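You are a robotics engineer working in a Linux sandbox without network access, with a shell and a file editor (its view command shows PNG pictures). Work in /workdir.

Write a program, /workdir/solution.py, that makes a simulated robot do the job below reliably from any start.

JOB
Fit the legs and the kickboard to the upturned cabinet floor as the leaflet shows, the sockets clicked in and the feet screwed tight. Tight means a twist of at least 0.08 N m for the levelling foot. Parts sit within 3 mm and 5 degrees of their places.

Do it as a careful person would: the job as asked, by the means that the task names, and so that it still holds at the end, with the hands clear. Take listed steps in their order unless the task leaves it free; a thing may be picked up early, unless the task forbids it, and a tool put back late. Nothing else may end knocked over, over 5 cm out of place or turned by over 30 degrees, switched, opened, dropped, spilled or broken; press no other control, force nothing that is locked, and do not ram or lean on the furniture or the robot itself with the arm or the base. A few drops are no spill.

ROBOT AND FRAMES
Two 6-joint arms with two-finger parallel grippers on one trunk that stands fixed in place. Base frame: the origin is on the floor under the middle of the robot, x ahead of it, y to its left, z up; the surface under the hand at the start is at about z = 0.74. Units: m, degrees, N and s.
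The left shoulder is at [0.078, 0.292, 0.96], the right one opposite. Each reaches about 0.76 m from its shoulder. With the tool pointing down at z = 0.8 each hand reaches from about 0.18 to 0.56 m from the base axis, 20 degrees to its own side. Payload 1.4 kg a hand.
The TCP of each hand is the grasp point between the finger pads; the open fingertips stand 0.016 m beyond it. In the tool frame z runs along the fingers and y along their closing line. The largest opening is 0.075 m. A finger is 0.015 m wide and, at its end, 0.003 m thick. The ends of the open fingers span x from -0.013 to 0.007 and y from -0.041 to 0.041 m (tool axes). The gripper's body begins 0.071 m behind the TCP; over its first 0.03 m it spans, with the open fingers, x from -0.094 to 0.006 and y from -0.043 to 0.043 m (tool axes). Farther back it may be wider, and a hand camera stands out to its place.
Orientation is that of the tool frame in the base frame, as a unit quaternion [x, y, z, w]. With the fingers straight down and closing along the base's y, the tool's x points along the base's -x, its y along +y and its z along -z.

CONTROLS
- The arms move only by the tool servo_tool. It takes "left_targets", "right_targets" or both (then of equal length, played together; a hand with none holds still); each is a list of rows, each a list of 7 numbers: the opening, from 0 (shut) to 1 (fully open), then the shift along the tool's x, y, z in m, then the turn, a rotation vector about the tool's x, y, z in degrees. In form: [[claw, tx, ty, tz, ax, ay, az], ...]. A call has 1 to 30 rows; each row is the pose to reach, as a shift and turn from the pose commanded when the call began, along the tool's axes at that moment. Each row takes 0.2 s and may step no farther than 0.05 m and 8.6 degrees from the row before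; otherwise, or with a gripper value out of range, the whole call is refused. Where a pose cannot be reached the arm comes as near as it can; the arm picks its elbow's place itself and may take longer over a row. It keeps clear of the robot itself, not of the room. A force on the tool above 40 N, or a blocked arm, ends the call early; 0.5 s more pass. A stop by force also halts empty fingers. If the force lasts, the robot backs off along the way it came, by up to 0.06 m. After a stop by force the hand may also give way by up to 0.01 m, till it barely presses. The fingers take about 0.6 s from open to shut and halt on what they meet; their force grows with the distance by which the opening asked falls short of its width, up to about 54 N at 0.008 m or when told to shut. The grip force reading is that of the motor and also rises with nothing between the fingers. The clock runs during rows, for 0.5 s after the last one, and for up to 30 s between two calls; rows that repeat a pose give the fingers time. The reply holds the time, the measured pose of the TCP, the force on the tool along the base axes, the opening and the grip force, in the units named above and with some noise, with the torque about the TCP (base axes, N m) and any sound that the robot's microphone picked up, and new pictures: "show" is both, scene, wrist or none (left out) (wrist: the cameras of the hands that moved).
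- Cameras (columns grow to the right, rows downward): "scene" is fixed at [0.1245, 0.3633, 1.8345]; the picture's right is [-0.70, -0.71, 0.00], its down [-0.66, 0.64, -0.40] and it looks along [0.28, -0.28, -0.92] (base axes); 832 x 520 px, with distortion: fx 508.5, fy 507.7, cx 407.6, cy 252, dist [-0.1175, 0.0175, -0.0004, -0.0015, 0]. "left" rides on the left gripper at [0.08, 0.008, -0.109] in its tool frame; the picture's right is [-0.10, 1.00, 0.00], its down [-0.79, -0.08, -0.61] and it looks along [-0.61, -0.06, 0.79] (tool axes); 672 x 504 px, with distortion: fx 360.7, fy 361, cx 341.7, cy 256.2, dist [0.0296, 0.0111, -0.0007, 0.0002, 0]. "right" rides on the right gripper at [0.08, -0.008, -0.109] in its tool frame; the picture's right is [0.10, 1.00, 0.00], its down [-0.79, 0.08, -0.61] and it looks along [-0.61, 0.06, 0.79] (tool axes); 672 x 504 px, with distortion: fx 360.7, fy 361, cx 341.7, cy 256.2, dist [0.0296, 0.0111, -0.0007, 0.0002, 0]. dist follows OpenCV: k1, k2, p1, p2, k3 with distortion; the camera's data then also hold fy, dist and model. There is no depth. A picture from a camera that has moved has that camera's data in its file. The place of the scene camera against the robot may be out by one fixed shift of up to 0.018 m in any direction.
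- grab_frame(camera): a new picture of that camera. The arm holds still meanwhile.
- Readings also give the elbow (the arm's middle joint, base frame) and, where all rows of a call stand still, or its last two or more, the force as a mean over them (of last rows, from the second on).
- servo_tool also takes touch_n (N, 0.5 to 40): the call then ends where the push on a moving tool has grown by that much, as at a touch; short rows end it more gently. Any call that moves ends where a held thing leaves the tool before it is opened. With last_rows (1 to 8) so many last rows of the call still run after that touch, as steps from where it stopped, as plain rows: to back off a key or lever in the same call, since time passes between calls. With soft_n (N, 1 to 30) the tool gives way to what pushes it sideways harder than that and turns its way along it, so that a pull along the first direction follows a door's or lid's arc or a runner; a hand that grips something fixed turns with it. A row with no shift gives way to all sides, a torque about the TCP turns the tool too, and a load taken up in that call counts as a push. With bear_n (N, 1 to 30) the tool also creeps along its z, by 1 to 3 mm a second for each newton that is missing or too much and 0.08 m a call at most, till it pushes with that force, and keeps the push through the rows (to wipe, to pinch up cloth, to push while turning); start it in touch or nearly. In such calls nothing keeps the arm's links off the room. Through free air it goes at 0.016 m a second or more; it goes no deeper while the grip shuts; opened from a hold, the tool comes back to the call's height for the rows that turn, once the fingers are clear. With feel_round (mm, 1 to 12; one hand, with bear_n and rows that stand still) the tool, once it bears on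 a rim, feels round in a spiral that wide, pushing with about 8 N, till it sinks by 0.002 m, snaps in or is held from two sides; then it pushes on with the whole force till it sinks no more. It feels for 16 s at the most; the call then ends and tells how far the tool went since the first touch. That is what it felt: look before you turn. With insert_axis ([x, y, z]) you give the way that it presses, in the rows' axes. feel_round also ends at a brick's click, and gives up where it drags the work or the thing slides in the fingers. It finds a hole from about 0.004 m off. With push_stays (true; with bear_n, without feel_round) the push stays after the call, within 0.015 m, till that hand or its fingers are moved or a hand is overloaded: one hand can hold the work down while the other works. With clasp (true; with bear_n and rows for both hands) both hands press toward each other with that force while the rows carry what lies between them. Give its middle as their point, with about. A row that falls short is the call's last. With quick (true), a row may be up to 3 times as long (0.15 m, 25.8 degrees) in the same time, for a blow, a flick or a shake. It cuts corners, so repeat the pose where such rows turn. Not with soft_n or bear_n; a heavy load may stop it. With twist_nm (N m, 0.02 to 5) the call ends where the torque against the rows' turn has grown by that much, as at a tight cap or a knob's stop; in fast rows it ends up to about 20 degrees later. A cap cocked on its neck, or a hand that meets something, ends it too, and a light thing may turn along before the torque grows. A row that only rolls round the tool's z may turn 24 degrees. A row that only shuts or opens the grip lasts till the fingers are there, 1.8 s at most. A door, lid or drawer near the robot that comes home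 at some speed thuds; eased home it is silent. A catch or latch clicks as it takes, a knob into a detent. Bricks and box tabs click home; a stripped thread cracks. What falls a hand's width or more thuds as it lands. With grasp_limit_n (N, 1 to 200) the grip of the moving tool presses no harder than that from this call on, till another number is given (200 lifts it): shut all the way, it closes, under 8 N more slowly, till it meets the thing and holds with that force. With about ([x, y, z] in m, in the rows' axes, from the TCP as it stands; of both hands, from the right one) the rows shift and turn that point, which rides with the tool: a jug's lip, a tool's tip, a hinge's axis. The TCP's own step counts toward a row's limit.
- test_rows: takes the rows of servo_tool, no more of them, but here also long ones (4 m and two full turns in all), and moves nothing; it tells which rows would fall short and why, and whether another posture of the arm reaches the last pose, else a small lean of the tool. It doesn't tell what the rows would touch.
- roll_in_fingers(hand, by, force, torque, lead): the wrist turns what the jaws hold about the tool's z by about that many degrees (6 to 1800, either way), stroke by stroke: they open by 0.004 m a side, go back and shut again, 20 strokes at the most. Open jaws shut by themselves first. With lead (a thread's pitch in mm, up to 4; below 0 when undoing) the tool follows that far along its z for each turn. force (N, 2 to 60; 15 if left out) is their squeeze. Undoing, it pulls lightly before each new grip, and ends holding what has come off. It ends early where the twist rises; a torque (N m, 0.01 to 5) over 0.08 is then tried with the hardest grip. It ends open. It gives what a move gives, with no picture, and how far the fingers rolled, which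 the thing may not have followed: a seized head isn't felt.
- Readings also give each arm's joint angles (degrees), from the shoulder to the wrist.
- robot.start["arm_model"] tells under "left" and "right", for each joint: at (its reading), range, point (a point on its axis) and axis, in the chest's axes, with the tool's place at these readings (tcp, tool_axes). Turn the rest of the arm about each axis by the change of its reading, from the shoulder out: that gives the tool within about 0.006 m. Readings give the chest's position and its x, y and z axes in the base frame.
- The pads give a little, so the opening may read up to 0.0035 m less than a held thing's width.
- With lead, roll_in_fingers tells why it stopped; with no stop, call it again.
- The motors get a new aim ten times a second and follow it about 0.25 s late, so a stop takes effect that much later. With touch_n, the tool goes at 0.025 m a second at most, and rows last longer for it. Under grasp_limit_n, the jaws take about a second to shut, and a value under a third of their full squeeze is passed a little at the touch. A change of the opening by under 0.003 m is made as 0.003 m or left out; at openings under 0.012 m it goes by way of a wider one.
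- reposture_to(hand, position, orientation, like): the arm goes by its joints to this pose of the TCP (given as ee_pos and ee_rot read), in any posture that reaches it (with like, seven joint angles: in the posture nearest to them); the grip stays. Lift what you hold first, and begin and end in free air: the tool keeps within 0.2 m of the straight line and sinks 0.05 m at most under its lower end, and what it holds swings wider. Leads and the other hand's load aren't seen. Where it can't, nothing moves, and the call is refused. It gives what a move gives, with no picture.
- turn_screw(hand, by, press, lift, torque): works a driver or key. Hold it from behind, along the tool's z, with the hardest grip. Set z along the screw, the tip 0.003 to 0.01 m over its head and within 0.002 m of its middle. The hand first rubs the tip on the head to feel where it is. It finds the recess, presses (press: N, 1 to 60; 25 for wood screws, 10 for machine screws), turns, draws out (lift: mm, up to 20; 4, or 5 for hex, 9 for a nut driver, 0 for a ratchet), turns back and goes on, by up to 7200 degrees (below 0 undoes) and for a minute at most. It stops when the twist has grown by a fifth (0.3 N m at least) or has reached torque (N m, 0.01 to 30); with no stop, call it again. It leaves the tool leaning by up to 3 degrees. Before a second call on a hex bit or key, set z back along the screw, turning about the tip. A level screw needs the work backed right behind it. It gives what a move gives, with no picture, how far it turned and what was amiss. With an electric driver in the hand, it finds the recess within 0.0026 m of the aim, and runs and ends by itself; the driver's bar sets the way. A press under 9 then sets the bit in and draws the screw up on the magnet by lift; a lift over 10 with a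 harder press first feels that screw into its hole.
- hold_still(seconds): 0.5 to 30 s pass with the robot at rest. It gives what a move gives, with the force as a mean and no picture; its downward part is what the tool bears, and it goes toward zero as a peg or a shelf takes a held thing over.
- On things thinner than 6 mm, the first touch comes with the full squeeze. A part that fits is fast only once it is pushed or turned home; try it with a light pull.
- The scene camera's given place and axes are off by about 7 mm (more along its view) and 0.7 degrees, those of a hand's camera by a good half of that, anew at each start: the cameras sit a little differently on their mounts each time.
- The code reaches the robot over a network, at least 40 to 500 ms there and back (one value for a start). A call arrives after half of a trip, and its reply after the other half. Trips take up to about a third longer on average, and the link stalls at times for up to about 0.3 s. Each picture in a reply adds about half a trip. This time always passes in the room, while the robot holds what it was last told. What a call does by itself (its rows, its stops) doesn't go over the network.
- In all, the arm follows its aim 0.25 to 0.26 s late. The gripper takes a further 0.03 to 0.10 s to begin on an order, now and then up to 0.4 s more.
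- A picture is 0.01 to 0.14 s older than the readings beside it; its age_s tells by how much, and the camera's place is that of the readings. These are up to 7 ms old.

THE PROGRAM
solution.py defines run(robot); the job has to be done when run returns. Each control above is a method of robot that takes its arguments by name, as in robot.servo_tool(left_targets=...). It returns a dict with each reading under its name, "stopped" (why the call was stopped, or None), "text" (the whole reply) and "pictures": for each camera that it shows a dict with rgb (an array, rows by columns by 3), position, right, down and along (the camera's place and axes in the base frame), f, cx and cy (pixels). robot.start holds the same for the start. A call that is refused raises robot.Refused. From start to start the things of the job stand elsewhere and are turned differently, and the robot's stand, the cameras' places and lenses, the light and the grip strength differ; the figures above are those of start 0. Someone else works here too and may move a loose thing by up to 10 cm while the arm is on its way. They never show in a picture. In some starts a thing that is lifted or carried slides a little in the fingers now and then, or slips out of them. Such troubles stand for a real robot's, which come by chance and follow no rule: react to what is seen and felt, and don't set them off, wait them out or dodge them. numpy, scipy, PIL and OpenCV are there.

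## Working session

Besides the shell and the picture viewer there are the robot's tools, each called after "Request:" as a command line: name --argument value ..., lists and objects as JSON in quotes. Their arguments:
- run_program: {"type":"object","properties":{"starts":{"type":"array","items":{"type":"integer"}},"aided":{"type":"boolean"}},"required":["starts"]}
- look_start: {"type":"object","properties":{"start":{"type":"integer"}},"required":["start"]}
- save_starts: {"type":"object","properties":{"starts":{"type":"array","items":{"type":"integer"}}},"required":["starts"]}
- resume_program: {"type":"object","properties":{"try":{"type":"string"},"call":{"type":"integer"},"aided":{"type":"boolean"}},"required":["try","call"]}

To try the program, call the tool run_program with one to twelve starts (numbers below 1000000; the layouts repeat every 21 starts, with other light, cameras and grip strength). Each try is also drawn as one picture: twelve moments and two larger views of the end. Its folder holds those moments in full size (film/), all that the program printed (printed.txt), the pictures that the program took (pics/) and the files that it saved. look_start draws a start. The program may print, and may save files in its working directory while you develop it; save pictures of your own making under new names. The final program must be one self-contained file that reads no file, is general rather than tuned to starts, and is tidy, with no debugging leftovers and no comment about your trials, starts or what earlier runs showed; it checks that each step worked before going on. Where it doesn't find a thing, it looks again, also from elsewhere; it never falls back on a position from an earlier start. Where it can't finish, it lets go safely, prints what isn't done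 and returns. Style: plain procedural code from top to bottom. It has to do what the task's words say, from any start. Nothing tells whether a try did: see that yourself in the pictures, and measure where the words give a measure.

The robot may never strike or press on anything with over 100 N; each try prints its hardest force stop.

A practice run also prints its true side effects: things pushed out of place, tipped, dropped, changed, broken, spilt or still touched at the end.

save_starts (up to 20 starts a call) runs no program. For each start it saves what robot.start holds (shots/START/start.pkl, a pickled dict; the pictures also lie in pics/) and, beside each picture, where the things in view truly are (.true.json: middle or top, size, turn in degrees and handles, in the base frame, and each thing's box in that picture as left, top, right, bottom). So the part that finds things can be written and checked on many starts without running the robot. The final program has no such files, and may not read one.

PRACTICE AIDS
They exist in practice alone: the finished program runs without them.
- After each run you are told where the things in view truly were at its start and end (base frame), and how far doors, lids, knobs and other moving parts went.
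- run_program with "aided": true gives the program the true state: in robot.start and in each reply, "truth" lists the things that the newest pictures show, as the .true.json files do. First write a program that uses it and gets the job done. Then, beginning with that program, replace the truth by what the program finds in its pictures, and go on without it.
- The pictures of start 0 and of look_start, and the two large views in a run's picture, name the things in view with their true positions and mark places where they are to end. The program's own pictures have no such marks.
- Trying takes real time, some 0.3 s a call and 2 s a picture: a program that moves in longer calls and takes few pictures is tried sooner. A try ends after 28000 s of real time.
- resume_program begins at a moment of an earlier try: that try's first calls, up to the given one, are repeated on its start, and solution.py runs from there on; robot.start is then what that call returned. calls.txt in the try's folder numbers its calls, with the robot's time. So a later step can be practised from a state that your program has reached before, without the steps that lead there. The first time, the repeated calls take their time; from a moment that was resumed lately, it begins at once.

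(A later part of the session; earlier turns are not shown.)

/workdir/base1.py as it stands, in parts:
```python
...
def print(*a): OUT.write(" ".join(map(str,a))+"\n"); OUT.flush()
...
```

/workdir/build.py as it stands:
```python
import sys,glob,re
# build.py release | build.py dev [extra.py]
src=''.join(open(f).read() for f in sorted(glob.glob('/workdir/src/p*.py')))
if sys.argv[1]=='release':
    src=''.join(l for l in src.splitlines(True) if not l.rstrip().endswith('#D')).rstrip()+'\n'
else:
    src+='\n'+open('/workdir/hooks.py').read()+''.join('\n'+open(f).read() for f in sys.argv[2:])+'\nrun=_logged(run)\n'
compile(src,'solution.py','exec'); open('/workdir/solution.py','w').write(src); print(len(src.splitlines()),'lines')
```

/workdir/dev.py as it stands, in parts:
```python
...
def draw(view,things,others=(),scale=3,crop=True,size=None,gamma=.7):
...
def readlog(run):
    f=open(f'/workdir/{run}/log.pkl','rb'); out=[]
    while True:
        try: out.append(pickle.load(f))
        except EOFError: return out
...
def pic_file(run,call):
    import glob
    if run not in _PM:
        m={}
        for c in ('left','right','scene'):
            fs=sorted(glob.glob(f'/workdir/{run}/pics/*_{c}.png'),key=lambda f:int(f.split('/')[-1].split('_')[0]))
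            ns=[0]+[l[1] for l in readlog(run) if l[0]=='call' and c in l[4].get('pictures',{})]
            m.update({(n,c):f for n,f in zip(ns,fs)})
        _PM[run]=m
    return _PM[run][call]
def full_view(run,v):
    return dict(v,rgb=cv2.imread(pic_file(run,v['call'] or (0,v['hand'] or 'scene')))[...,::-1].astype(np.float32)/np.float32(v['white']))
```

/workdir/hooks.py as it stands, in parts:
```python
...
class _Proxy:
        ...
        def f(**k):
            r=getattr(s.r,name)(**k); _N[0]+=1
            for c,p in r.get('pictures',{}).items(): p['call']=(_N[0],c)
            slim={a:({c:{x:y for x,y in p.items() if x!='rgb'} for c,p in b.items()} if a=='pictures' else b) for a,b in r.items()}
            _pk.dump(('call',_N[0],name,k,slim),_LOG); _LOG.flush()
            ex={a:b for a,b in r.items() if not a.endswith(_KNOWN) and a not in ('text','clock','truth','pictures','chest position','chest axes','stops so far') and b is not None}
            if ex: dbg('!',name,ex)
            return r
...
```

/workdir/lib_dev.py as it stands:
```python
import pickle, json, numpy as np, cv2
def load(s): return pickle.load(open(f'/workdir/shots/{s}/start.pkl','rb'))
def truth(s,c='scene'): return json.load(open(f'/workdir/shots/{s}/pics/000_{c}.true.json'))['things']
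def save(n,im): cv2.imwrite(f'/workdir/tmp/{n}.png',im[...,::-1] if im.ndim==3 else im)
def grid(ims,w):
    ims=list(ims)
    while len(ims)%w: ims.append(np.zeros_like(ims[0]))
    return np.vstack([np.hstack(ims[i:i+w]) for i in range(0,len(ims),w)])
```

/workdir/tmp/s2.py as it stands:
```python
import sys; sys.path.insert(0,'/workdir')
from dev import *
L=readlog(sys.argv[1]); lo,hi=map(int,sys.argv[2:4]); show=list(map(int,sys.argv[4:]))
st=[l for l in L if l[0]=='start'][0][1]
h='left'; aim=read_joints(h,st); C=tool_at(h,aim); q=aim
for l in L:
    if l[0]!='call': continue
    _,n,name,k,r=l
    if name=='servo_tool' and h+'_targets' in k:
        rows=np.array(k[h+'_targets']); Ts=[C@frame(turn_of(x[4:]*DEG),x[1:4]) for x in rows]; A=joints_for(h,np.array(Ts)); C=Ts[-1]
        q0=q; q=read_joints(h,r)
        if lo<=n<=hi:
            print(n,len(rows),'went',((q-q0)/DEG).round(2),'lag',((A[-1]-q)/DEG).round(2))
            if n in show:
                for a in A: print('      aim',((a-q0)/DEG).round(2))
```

```bash
cd /workdir; sed -n '/PLAN clip 3/,$p' runs/020_start0/out.txt | grep -vE "fit floor|grab_frame" | cut -c1-165 | head -60; echo; sed -n '/PLAN leg 2/,$p' runs/020_start12/out.txt | cut -c1-165 | head -12
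```

```text
128 277s PLAN clip 3 right 0.02 [ 10.57  67.42  51.58  63.8   77.7  -97.61]
132 288s fit m clip 0.75 191 d [ 2.1  2.6  0.7  0.  -0.   0.8] sd [0.1 0.2 0.3 0.3 0.4 0.1] at [ 560.5 -212.5  740.7] -11.5 0.0
139 300s at grasp r tcp [ 562.7 -214.2  767.4] err [ 2.2 -1.8  7.3  0.2 -0.5 -0. ] lag [0.7 2.7 0.8 1.  0.8 1.1] F [ 0.1 -1.1  4.6] T [0.11, 0.31, 0.05] o 61.7 0
140 302s shut r tcp [ 560.5 -214.2  764.3] err [ 0.1 -1.7  4.1  0.   0.1 -0.3] lag [0.6 2.3 0.8 0.8 0.7 0.7] F [-5.2 -1.8  4.9] T [0.16, -0.16, 0.01] o 39.6 54.1
143 309s fit m clip 0.82 148 d [-0.7  0.4 -0.6  0.2 -0.1  0.8] sd [0.2 0.2 0.3 0.3 0.3 0.1] at [ 303.  -107.4  867. ] -92.5 2.5
143 309s fit under leg 0.99 79 d [-0.  -0.1 -0.3 -0.1  0.   0. ] sd [1.9 1.6 1.  0.7 0.7 5.6] at [364.3 -67.6 760.4] -92.8 0.1
145 314s hover clip 0 -1.11 [4.9 0.4 0. ]
147 317s hover clip 0 1.54 [ 0.3 -0.4  0. ]
148 318s dropped err 0.1 -0.5 -1.4 -0.3 0.6 -0.2 lag 0.2 1.6 0.1 -0.2 0.5 0.4 F 0 -0 2 T -0.04 0.05 0.03
149 320s lower 65 0 err 4.4 2.2 70.3 0 -0.9 -0.1 lag 0.5 1.3 2 -1.3 0.4 0.4 F 3 1 7 T 0 0 0.04
149 320s landed 1 err 5.6 1.6 -2.4 -0 -0.8 -0.2 lag 0.5 1.3 2 -1.3 0.4 0.4 F 3 1 7 T 0 0 0.04
151 324s hover clip 0 3.76 [-0.9  0.2  0. ]
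152 325s dropped err -0.9 -0.2 -0.7 -0.6 0.5 0.1 lag 0.3 1.2 0.3 -0.4 0.5 0.4 F -3 -2 2 T -0.01 0 0.03
153 327s lower 65 0 err -0.3 -1.1 64.8 0.1 0.2 -0.2 lag -0.2 1.3 0.8 -0.9 -0.6 0.4 F -0 1 2 T -0.13 0.05 0
153 327s landed 2 err -0.3 -0.5 -8.6 0.1 -0.2 -0.3 lag -0.2 1.3 0.8 -0.9 -0.6 0.4 F -0 1 2 T -0.13 0.05 0
154 332s lower 30 0 err 0.5 -0.1 30.3 -0.1 -0.2 0.2 lag 0.5 1.4 0.8 -0.7 -0.5 -0.5 F 1 -0 3 T -0.03 0.04 -0.11
155 335s lower 5 0 err 0.9 1.7 5.7 0.2 -0.1 -0.2 lag 0.2 1.2 1.1 -0.8 -0.8 0.6 F 1 -0 3 T -0.1 -0.02 0.05
156 337s lower -2 0 err 0.9 0.7 0.2 0 -0.2 0.2 lag 0.2 1.5 1.1 -1.1 -0.4 -0.5 F 0 0 6 T -0.16 0.09 -0.06
157 339s lower -1 4 err 0.8 0.6 -0 0 -0.2 0.2 lag 0.2 1.7 1.6 -0.3 -0.3 1 F 1 0 7 T -0.16 0.11 0.1
158 340s lower 0 0 err 1.3 1 0.5 0.1 -0.3 0.2 lag 0.2 0.6 0.4 1.4 -0.4 1 F -1 -2 1 T 0.03 -0.07 0.04
159 342s open r tcp [359.4 -71.4 808.6] err [-3.3 -2.6  0.1 -0.6  0.8 -0.1] lag [ 0.2  0.7  0.4  0.4 -0.3  0.9] F [-2.2 -2.1  0.9] T [0.0, -0.11, 0.06] o 61.6 0.1
160 344s    truth clip [0.372, -0.068, 0.792] [0.784, 0.8] yaw -93 tilt 0
160 344s fit m clip 0.76 106 d [-0.  -0.6  1.7 -0.5  0.7 -0.4] sd [0.4 0.2 0.8 0.6 0.6 0.3] at [363.6 -68.2 786. ] -93.3 0.4
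160 344s PLAN clip 2 left 0.13 [ 60.55  73.78  39.57  65.98  85.07 108.61]
165 357s fit m clip 0.88 234 d [ 1.   1.1 -1.3  0.   0.   0.1] sd [0.1 0.1 0.3 0.4 0.5 0.2] at [ 281.9 -196.4  738.7] -20.2 0.0
170 365s at grasp l tcp [ 282.1 -195.7  758.8] err [ 0.2  0.7  0.5 -0.1  0.1  0.2] lag [ 0.5  1.3 -0.1 -0.6  1.2  0.7] F [-1.9  4.4  2.1] T [-0.03, 0.08, -0.04] o 61
171 367s shut l tcp [ 282.5 -195.6  758.6] err [ 0.6  0.8  0.4 -0.  -0.1  0.2] lag [ 0.5  1.4 -0.2 -0.5  1.   0.7] F [-1.   3.4  2.5] T [0.06, 0.05, 0.01] o 14.8 53.
171 367s RETRY the fingers missed the clip
176 378s NO PLAN clip 2
176 378s PLAN foot 3 right 0.02 [ -5.21  16.89 130.89  24.64  98.06  42.17]
178 387s fit m foot 0.64 61 d [ 2.7 -1.4  1.1 -0.  -0.   3.8] sd [0.4 0.4 0.4 0.4 0.5 3.7] at [ 343.6 -320.5  741.1] -159.3 0.0
183 395s at grasp r tcp [ 344.2 -321.2  800.4] err [ 0.6 -0.6  1.3  0.1 -0.2 -0.2] lag [ 0.5  1.   0.9 -1.1  1.   0.7] F [ 0.4 -1.3  2.9] T [0.09, 0.06, 0.1] o 73.6 
184 396s shut r tcp [ 344.6 -321.3  800.2] err [ 1.  -0.7  1.1  0.  -0.4 -0.2] lag [ 0.5  1.   0.8 -0.9  1.   0.7] F [ 0.9 -1.3  4.9] T [0.08, 0.06, 0.03] o 53.1 54.
187 403s fit m foot 0.68 94 d [ 2.2  1.6 -0.8 -0.1 -1.4 -0.1] sd [0.3 0.2 0.2 0.2 0.2 2.6] at [422.5 -65.1 889.5] -77.7 1.4
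187 403s fit m foot 0.68 94 d [ 2.2  1.6  6.2 -0.1 -1.5 -0.7] sd [0.2 0.2 0.2 0.2 0.2 2.4] at [422.6 -65.1 889.5] -78.3 1.6
187 403s fit m foot 0.68 93 d [ 2.3  1.7 13.1 -0.1 -1.4 -0.6] sd [0.2 0.2 0.2 0.2 0.2 2.4] at [422.6 -65.  889.4] -78.2 1.5
187 403s fit m foot 0.70 97 d [10.3  7.1 -1.8  5.3 -9.4  0.5] sd [0.3 0.2 0.2 0.2 0.2 2.4] at [422.1 -65.3 889.7] -77.1 1.2
187 403s fit m foot 0.69 96 d [10.4  7.2  5.2  5.3 -9.4  0.1] sd [0.3 0.2 0.2 0.2 0.2 2.6] at [422.2 -65.2 889.6] -77.5 1.2
187 403s fit m foot 0.27 42 d [ 3.8  1.8 12.5  0.8 -3.3  0.8] sd [0.4 0.4 0.7 0.4 0.4 2.9] at [415.6 -70.6 890. ] -76.9 7.0
187 403s fit m foot 0.66 92 d [-6.1 -4.  -1.4 -5.4  6.3  0. ] sd [0.3 0.2 0.2 0.2 0.3 3.3] at [422.9 -65.  889.7] -77.5 2.1
187 403s fit m foot 0.68 93 d [-6.1 -4.   5.4 -5.5  6.6 -0.3] sd [0.3 0.2 0.2 0.2 0.3 2.6] at [422.9 -65.  889.4] -77.9 1.8
187 403s fit m foot 0.67 93 d [-6.2 -4.  12.5 -5.5  6.6 -0.6] sd [0.3 0.2 0.2 0.2 0.3 3.2] at [422.8 -65.  889.5] -78.1 1.8
187 403s fit m foot 0.40 65 d [ 6.9  4.1  2.7  6.1 -9.2  0.7] sd [0.3 0.3 0.3 0.4 0.4 3. ] at [410.5 -73.8 897. ] -76.8 9.0
187 403s fit m foot 0.20 36 d [-1.6  3.7 -3.6 -0.7  5.1 -0.6] sd [0.3 0.4 0.9 1.6 0.9 3.8] at [402.  -74.1 883.8] -77.7 24.8
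187 403s fit m foot 0.22 42 d [-0.8  4.1  1.7 -2.1  5.6 -0.5] sd [0.5 0.5 0.9 1.4 1.1 3.5] at [402.7 -73.7 882. ] -77.7 25.8
187 403s fit m foot 0.39 52 d [ 1.1  3.2 -8.5 -1.8  0.9  0.9] sd [1.8 2.  0.3 1.9 1.6 2.2] at [438.4 -52.3 885. ] -76.6 18.3
187 403s fit m foot 0.41 52 d [ 1.3  2.8 -1.4 -2.1  0.8  0.8] sd [2.  2.  0.3 1.8 1.8 2.2] at [438.5 -52.7 885.1] -76.6 18.2
187 403s fit m foot 0.38 51 d [ 1.1  3.4  5.4 -1.7  1.   0.8] sd [2.1 2.1 0.3 1.8 2.  2.2] at [438.4 -52.1 884.9] -76.7 18.3
187 403s fit under leg 0.95 53 d [ 0.  -0.1 -0.1  1.2  0.1  0. ] sd [3.6 5.7 1.5 3.7 2.3 3.6] at [363.2 -66.6 763.2] -93.0 1.3
Traceback (most recent call last):
  File "solution.py", line 1571, in wrapped
    try: run(_Proxy(robot))
         ~~~^^^^^^^^^^^^^^^
  File "solution.py", line 1652, in run
    h,home=bring('foot',3)
           ~~~~~^^^^^^^^^^
  File "solution.py", line 1628, in bring
    return h,enter(h,seat,p['turn'])
             ~~~~~^^^^^^^^^^^^^^^^^^
  File "solution.py", line 1478, in enter

127 271s PLAN leg 2 left 0.06 [-1.42 71.04 32.18 58.5  97.55 21.34]
128 276s fit m leg 0.98 216 d [11.  -0.4  1.8  0.1  0.1 -0.6] sd [0.2 0.1 0.2 0.1 0.2 1.1] at [630.  318.3 741.8] -115.0 0.2
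135 291s at grasp l tcp [613.1 317.3 791.1] err [-16.9  -1.  -18.7   0.    3.5  -0.2] lag [ 0.3 -1.1  1.4 -1.5  1.1  0.8] F [-7.9  0.3 -0.3] T [-0.06, 0.05, -0.09] o
136 293s shut l tcp [626.5 317.8 810. ] err [-3.5 -0.4  0.2  0.3 -0.6  0. ] lag [ 0.3  3.3 -3.7  3.2  0.9  0.6] F [-1.6  0.4  1.5] T [-0.09, -0.14, -0.08] o 30.4 52.
139 299s fit m leg 0.19 32 d [13.3  6.8 -0.8 -4.2 -3.5 -1.1] sd [1.5 1.4 2.  3.1 2.4 2.7] at [508.2 138.4 810.4] -93.1 7.8
139 299s fit m leg 0.26 45 d [  9.7   5.9 -10.3  -1.1   0.3   1.5] sd [0.9 0.7 1.6 0.9 0.7 8.6] at [504.6 137.5 794. ] -90.5 2.8
139 299s fit m leg 0.16 28 d [ 15.    1.5 -13.5  -5.1  -4.3   0.1] sd [0.5 0.6 0.9 0.8 0.7 6.1] at [509.9 133.1 783.8] -91.8 8.9
139 299s fit m leg 0.20 38 d [ 2.3  2.4 -5.3 -1.5  4.8 -1.5] sd [0.6 0.6 0.7 0.6 1.1 5.7] at [497.2 133.9 784.9] -93.4 3.5
139 299s fit m leg 0.22 42 d [ 3.2  3.   1.3 -1.4  4.6 -0.1] sd [0.8 1.  0.6 1.  0.8 7.1] at [498.1 134.6 784.5] -92.0 3.3
139 299s fit m leg 0.22 49 d [-1.4 -4.9 -7.4 -4.7  2.7 -1.7] sd [0.3 0.5 0.8 0.5 0.4 1.6] at [493.5 126.7 768.8] -93.6 5.7
139 299s fit m leg 0.14 32 d [  2.4   1.2 -12.3   1.8  -1.    0.2] sd [0.6 0.5 0.8 0.5 0.4 8.6] at [497.3 132.8 756.9] -91.8 3.4
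139 299s fit m leg 0.14 17 d [ 8.7  0.4  1.6 -3.6 -3.6  0.4] sd [2.2 1.9 3.2 4.1 2.7 3.4] at [495.4 123.3 813.1] -92.2 11.8
```

```bash
cd /workdir && python3 - <<'E'
import glob,cv2,numpy as np
def last(run,c,k): return sorted(glob.glob(f'runs/{run}/pics/*_{c}.png'),key=lambda f:int(f.split('/')[-1].split('_')[0]))[k]
fs=[last('020_start0','right',-1),last('020_start0','right',-3),last('020_start12','left',-1),last('020_start12','left',-2)]
ims=[cv2.imread(f)[::-1,::-1] for f in fs]
cv2.imwrite('tmp/a.png',np.vstack([np.hstack(ims[:2]),np.hstack(ims[2:])]))
E
```

```text
(no output)
```

```bash
cd /workdir && cat > pic.py <<'E'
import sys; sys.path.insert(0,'/workdir')
from dev import *
# pic.py RUN cols scale n[:cam] ...  -> tmp/a.png
run=sys.argv[1]; cols=int(sys.argv[2]); sc=float(sys.argv[3]); L=readlog(run); have=[(l[1],c) for l in L if l[0]=='call' for c in l[4].get('pictures',{})]
ims=[]
for a in sys.argv[4:]:
    n,_,c=a.partition(':'); n=int(n); key=min([h for h in have if not c or h[1][0]==c],key=lambda h:abs(h[0]-n))
    im=cv2.imread(pic_file(run,key))[...,::-1]; im=im if key[1]=='scene' else im[::-1,::-1]
    im=cv2.resize((255*(im/255.)**.75).astype(np.uint8),(int(672*sc),int(504*sc)),interpolation=cv2.INTER_AREA); cv2.putText(im,'%d %s'%key,(3,14),0,.5,(255,255,0),1); ims.append(im)
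save('a',grid(ims,cols))
E
python3 pic.py runs/020_start0 2 0.8 132 165 178 187; python3 tmp/s2.py runs/020_start12 128 137; grep '!' runs/020_start12/out.txt | grep -v grab | tail -5
```

```text
128 18 went [-48.89   4.97  -1.1   -6.47   9.    24.19] lag [ 0.24  0.2   1.61 -2.82  0.9   0.52]
129 5 went [ 0.82 10.2  -2.69  2.52 -0.82 -0.5 ] lag [ 0.36 -0.87 -3.22 -3.74 -1.01 -0.83]
130 8 went [-1.18  1.56 -0.94 -0.33 -1.4  -1.71] lag [-0.41 -4.89 -2.28 -3.42 -1.11 -0.6 ]
131 9 went [ 0.8  -4.49  2.8  -7.2   1.7   1.51] lag [ 0.45  1.28 -5.08  0.64  1.16  0.76]
132 6 went [-1.16  1.05 -0.56  4.22 -1.78 -1.09] lag [-0.3   0.73 -4.52  2.44 -1.03 -0.88]
133 9 went [ 1.16  1.97 -1.01  0.    1.87  1.21] lag [ 0.47  1.   -3.5  -1.26  1.16  0.71]
134 8 went [-1.09  1.61  0.17  5.35 -2.18 -1.4 ] lag [-0.41 -4.05 -3.68 -0.9  -0.69 -0.79]
135 10 went [ 1.21 -1.   -5.09 -5.77  2.29  1.31] lag [ 0.34 -1.11  1.41 -1.51  1.13  0.81]
136 5 went [ 0.03 -4.39  5.11 -4.69  0.23  0.18] lag [ 0.31  3.27 -3.71  3.18  0.9   0.63]
137 6 went [ 0.46 -2.27  3.02  7.01 -0.03  0.29] lag [ 0.22  1.55 -6.73  2.01  0.77  0.75]
61 141s ! servo_tool {'heard': 'snap'}
85 190s ! servo_tool {'heard': 'snap'}
```

View /workdir/tmp/a.png

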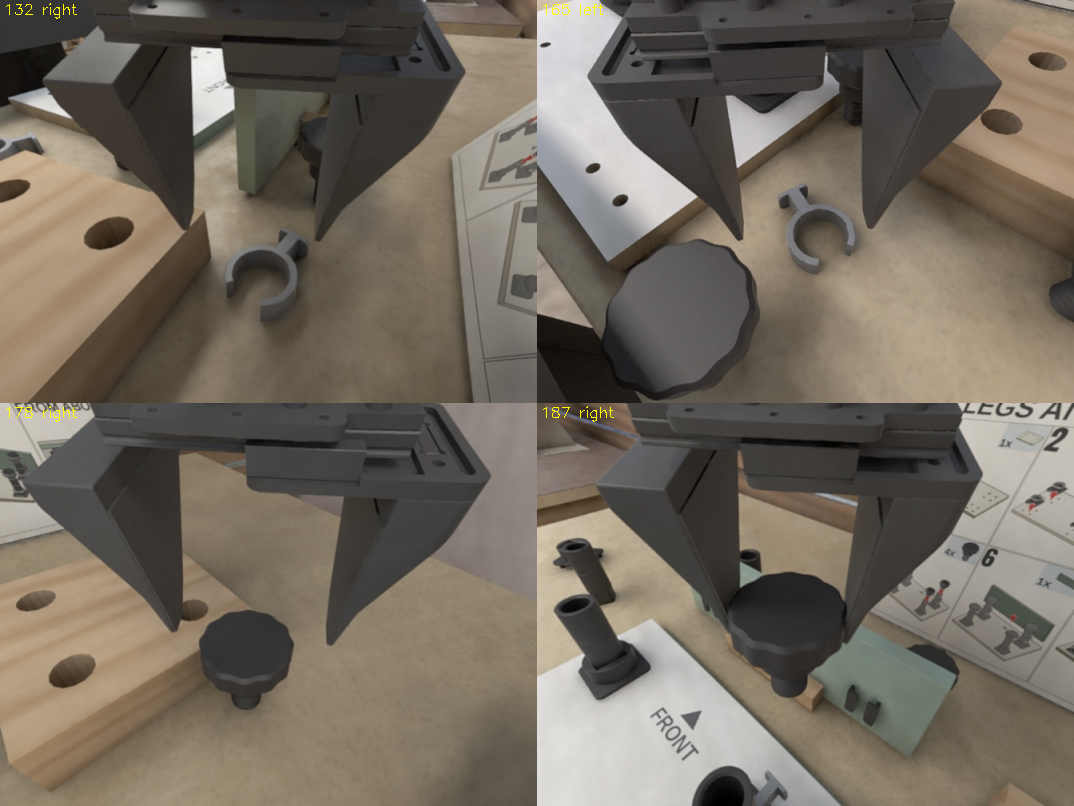

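```bash
cd /workdir && sed -i "s/print(n,len(rows),'went',((q-q0)\/DEG).round(2)/print(n,len(rows),'t',r['clock'],'q',(q\/DEG).round(1),'cmd-tcp',(step_between(tool_at(h,q),C)\/spread(1,1)).round(1)/" tmp/s2.py && python3 tmp/s2.py runs/020_start12 128 138 136; python3 - <<'E'
import sys; sys.path.insert(0,'/workdir')
from dev import *
L=readlog('runs/020_start12')
print([ (j['range']) for j in load(12)['arm_model']['left']['joints']] if 'joints' in load(12)['arm_model']['left'] else load(12)['arm_model']['left'])
for l in L:
    if l[0]=='call' and l[1] in (131,135): print(l[4]['text'][:900])
E
```

```text
128 18 t 275.5 q [-2.1 69.3 23.9 66.5 97.1 20.8] cmd-tcp [ 6.   0.1 -7.8  0.7 -1.1  0.6] lag [ 0.24  0.2   1.61 -2.82  0.9   0.52]
129 5 t 277.2 q [-1.3 79.5 21.2 69.  96.3 20.3] cmd-tcp [30.8 -5.2 24.4 -0.6 -7.8 -1.4] lag [ 0.36 -0.87 -3.22 -3.74 -1.01 -0.83]
130 8 t 279.4 q [-2.5 81.1 20.3 68.7 94.9 18.6] cmd-tcp [ 36.9   2.9  57.7  -0.4 -10.6  -0.5] lag [-0.41 -4.89 -2.28 -3.42 -1.11 -0.6 ]
131 9 t 281.9 q [-1.7 76.6 23.1 61.5 96.6 20.1] cmd-tcp [13.1 -1.4 13.5  0.9 -3.2  0.7] lag [ 0.45  1.28 -5.08  0.64  1.16  0.76]
132 6 t 283.6 q [-2.8 77.6 22.5 65.7 94.8 19. ] cmd-tcp [ 4.6  0.7 13.8 -0.7 -1.3 -0.8] lag [-0.3   0.73 -4.52  2.44 -1.03 -0.88]
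133 9 t 286.1 q [-1.7 79.6 21.5 65.7 96.7 20.2] cmd-tcp [16.3 -1.2  8.1  1.  -3.8  0.5] lag [ 0.47  1.   -3.5  -1.26  1.16  0.71]
134 8 t 288.3 q [-2.8 81.2 21.7 71.1 94.5 18.8] cmd-tcp [30.1  4.  52.6 -0.1 -8.6 -0.5] lag [-0.41 -4.05 -3.68 -0.9  -0.69 -0.79]
135 10 t 290.9 q [-1.6 80.2 16.6 65.3 96.8 20.1] cmd-tcp [ 4.6 -0.6  4.7  0.8 -1.3  0.8] lag [ 0.34 -1.11  1.41 -1.51  1.13  0.81]
136 5 t 292.7 q [-1.5 75.8 21.7 60.6 97.  20.3] cmd-tcp [ -8.2  -1.1 -14.9   0.6   2.7   0.6] lag [ 0.31  3.27 -3.71  3.18  0.9   0.63]
      aim [ 0.34 -1.11  1.41 -1.51  1.13  0.81]
      aim [ 0.34 -1.11  1.41 -1.51  1.13  0.81]
      aim [ 0.34 -1.11  1.41 -1.51  1.13  0.81]
      aim [ 0.34 -1.11  1.41 -1.51  1.13  0.81]
      aim [ 0.34 -1.11  1.41 -1.51  1.13  0.81]
137 6 t 294.5 q [-1.1 73.5 24.7 67.6 97.  20.6] cmd-tcp [12.4 -0.2 17.2  0.6 -3.3  0.7] lag [ 0.22  1.55 -6.73  2.01  0.77  0.75]
138 9 t 297.0 q [ 10.7  44.   44.8  67.2 101.8  41.9] cmd-tcp [-7.7  4.4 14.4  0.4 -0.7  3.2] lag [ 0.11 -2.35  0.8   1.56  1.82  2.84]
{'at': [-25.45, 6.7, 0.0, 103.66, 71.2, 89.8, -24.67], 'range': [[-148.0, 173.0], [-88.0, 118.0], [0.0, 0.0], [2.0, 175.0], [-88.0, 88.0], [2.0, 178.0], [-118.0, 118.0]], 'point': [[0.06, 0.3, -0.0409], [0.0781, 0.3086, 0.0], [0.0781, 0.3086, 0.0], [0.1059, 0.3218, 0.2622], [0.3321, 0.4295, 0.2332], [0.366, 0.4456, 0.1582], [0.3295, 0.4281, 0.124]], 'axis': [[0.0, 0.0, -1.0], [-0.4298, 0.9029, 0.0], [0.0, 0.0, 0.0], [-0.4298, 0.9029, 0.0], [-0.4298, 0.9029, 0.0], [0.9026, 0.4296, -0.0272], [0.023, 0.0148, 0.9996]], 'slides': [False, False, False, False, False, False, False], 'tcp': [0.2825, 0.4256, -0.006], 'tool_axes': [[-0.9996, -0.0135, 0.0232], [-0.0138, 0.9998, -0.0145], [-0.023, -0.0148, -0.9996]]}
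clock: 281.9
left_ee_pos: [0.6268, 0.3207, 0.798]
left_ee_rot: [-0.195, 0.966, 0.03, 0.17]
left_wrist_force: [-23.6, 0.2, -1.5]
left_mean force: [-14.26, -0.13, -0.26]
left_wrist_torque: [-0.06, -0.06, -0.1]
left_opening: 0.052
left_grasp_force: 0.2
left_joint angles: [-1.7, 76.6, 0.0, 23.1, 61.5, 96.6, 20.1]
left_elbow: [0.337, 0.3081, 1.0211]
right_ee_pos: [0.279, -0.4551, 1.3052]
right_ee_rot: [0.239, 0.749, -0.186, 0.59]
right_wrist_force: [-0.7, 0.3, -0.1]
right_mean force: [-0.56, -0.09, 0.06]
right_wrist_torque: [0.07, -0.02, 0.03]
right_opening: 0.0749
right_grasp_force: 0.1
right_joint angles: [-35.4, -26.4, 0.0, 74.7, 55.4, 89.9, 0.2]
right_elbow: [-0.0192, -0.2442, 1.1959]
left joints allow a turn about the tool's z of: [0.0, -90.0]
chest position: [0.0, -0.0, 0.96]
chest axes: [[1.0, 0.0, 0.0], [0.0, 1.0, 0.0], [0.0, 0.0, 1.0]]
clock: 290.9
left_ee_pos: [0.625, 0.32, 0.7936]
left_ee_rot: [-0.195, 0.967, 0.033, 0.163]
left_wrist_force: [-0.7, 0.8, -0.8]
left_mean force: [-7.92, 0.3, -0.3]
left_wrist_torque: [-0.06, 0.05, -0.09]
left_opening: 0.052
left_grasp_force: 0.0
left_joint angles: [-1.6, 80.2, 0.0, 16.6, 65.3, 96.8, 20.1]
left_elbow: [0.34, 0.3081, 1.0049]
right_ee_pos: [0.279, -0.4552, 1.3053]
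right_ee_rot: [0.24, 0.748, -0.187, 0.59]
right_wrist_force: [0.7, 0.2, -0.3]
right_mean force: [0.05, 0.0, 0.46]
right_wrist_torque: [0.03, 0.01, 0.05]
right_opening: 0.0749
right_grasp_force: 0.0
right_joint angles: [-35.4, -26.4, 0.0, 74.7, 55.3, 89.9, 0.2]
right_elbow: [-0.019, -0.2431, 1.196]
left joints allow a turn about the tool's z of: [0.0, -90.0]
chest position: [0.0, -0.0, 0.96]
chest axes: [[1.0, 0.0, 0.0], [0.0, 1.0, 0.0], [0.0, 0.0, 1.0]]
```

```bash
cd /workdir && python3 - <<'E'
import sys; sys.path.insert(0,'/workdir')
from dev import *
run='runs/020_start0'; ims=[]; seen=set()
for l in readlog(run):
    if l[0]=='fit' and l[4][0]['kind']=='foot' and l[1] not in seen:
        seen.add(l[1]); v=full_view(run,l[3][0]); ims.append(draw(v,[{'kind':'foot','pose':l[6]['pose']}],l[5],size=600,gamma=.55)[::-1,::-1])
save('a',grid(ims,2))
E
```

```text
(no output)
```

View /workdir/tmp/a.png

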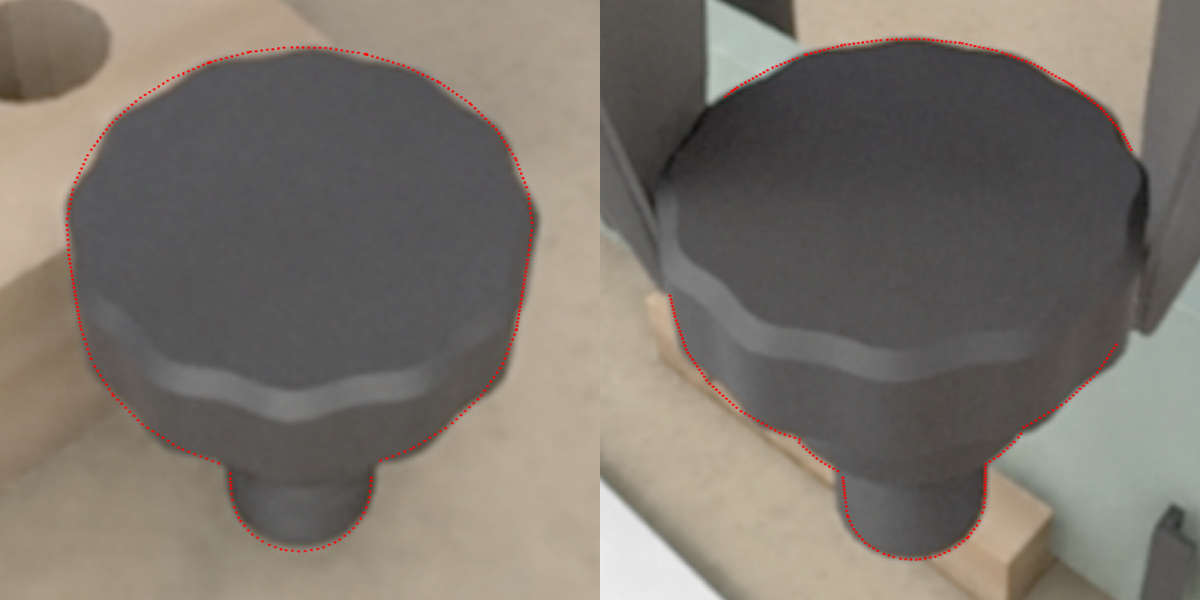

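```bash
cd /workdir; ls; wc -l src/*.py hooks.py exp3.py fake.py build.py
```

```text
an1.py
an10.py
an11.py
an12.py
an13.py
an14.py
an2.py
an3.py
an4.py
an5.py
an6.py
an7.py
an8.py
an9.py
base0.py
base1.py
build.py
dev.py
exp1.py
exp2.py
exp3.py
exp4.py
fake.py
fg1.py
hooks.py
kin.py
lib_dev.py
pic.py
pics
replay.py
runs
sh1.py
shapefit.py
sheet.py
shots
solution.py
src
start0
t_floor.py
tmp
  109 src/p00_head.py
  133 src/p10_shapes.py
  209 src/p20_vision.py
   97 src/p30_arm.py
  195 src/p40_moving.py
  225 src/p45_clearance.py
  233 src/p50_calibration.py
  147 src/p60_grasping.py
  171 src/p70_fitting.py
   76 hooks.py
   70 exp3.py
   95 fake.py
    8 build.py
 1768 total
```

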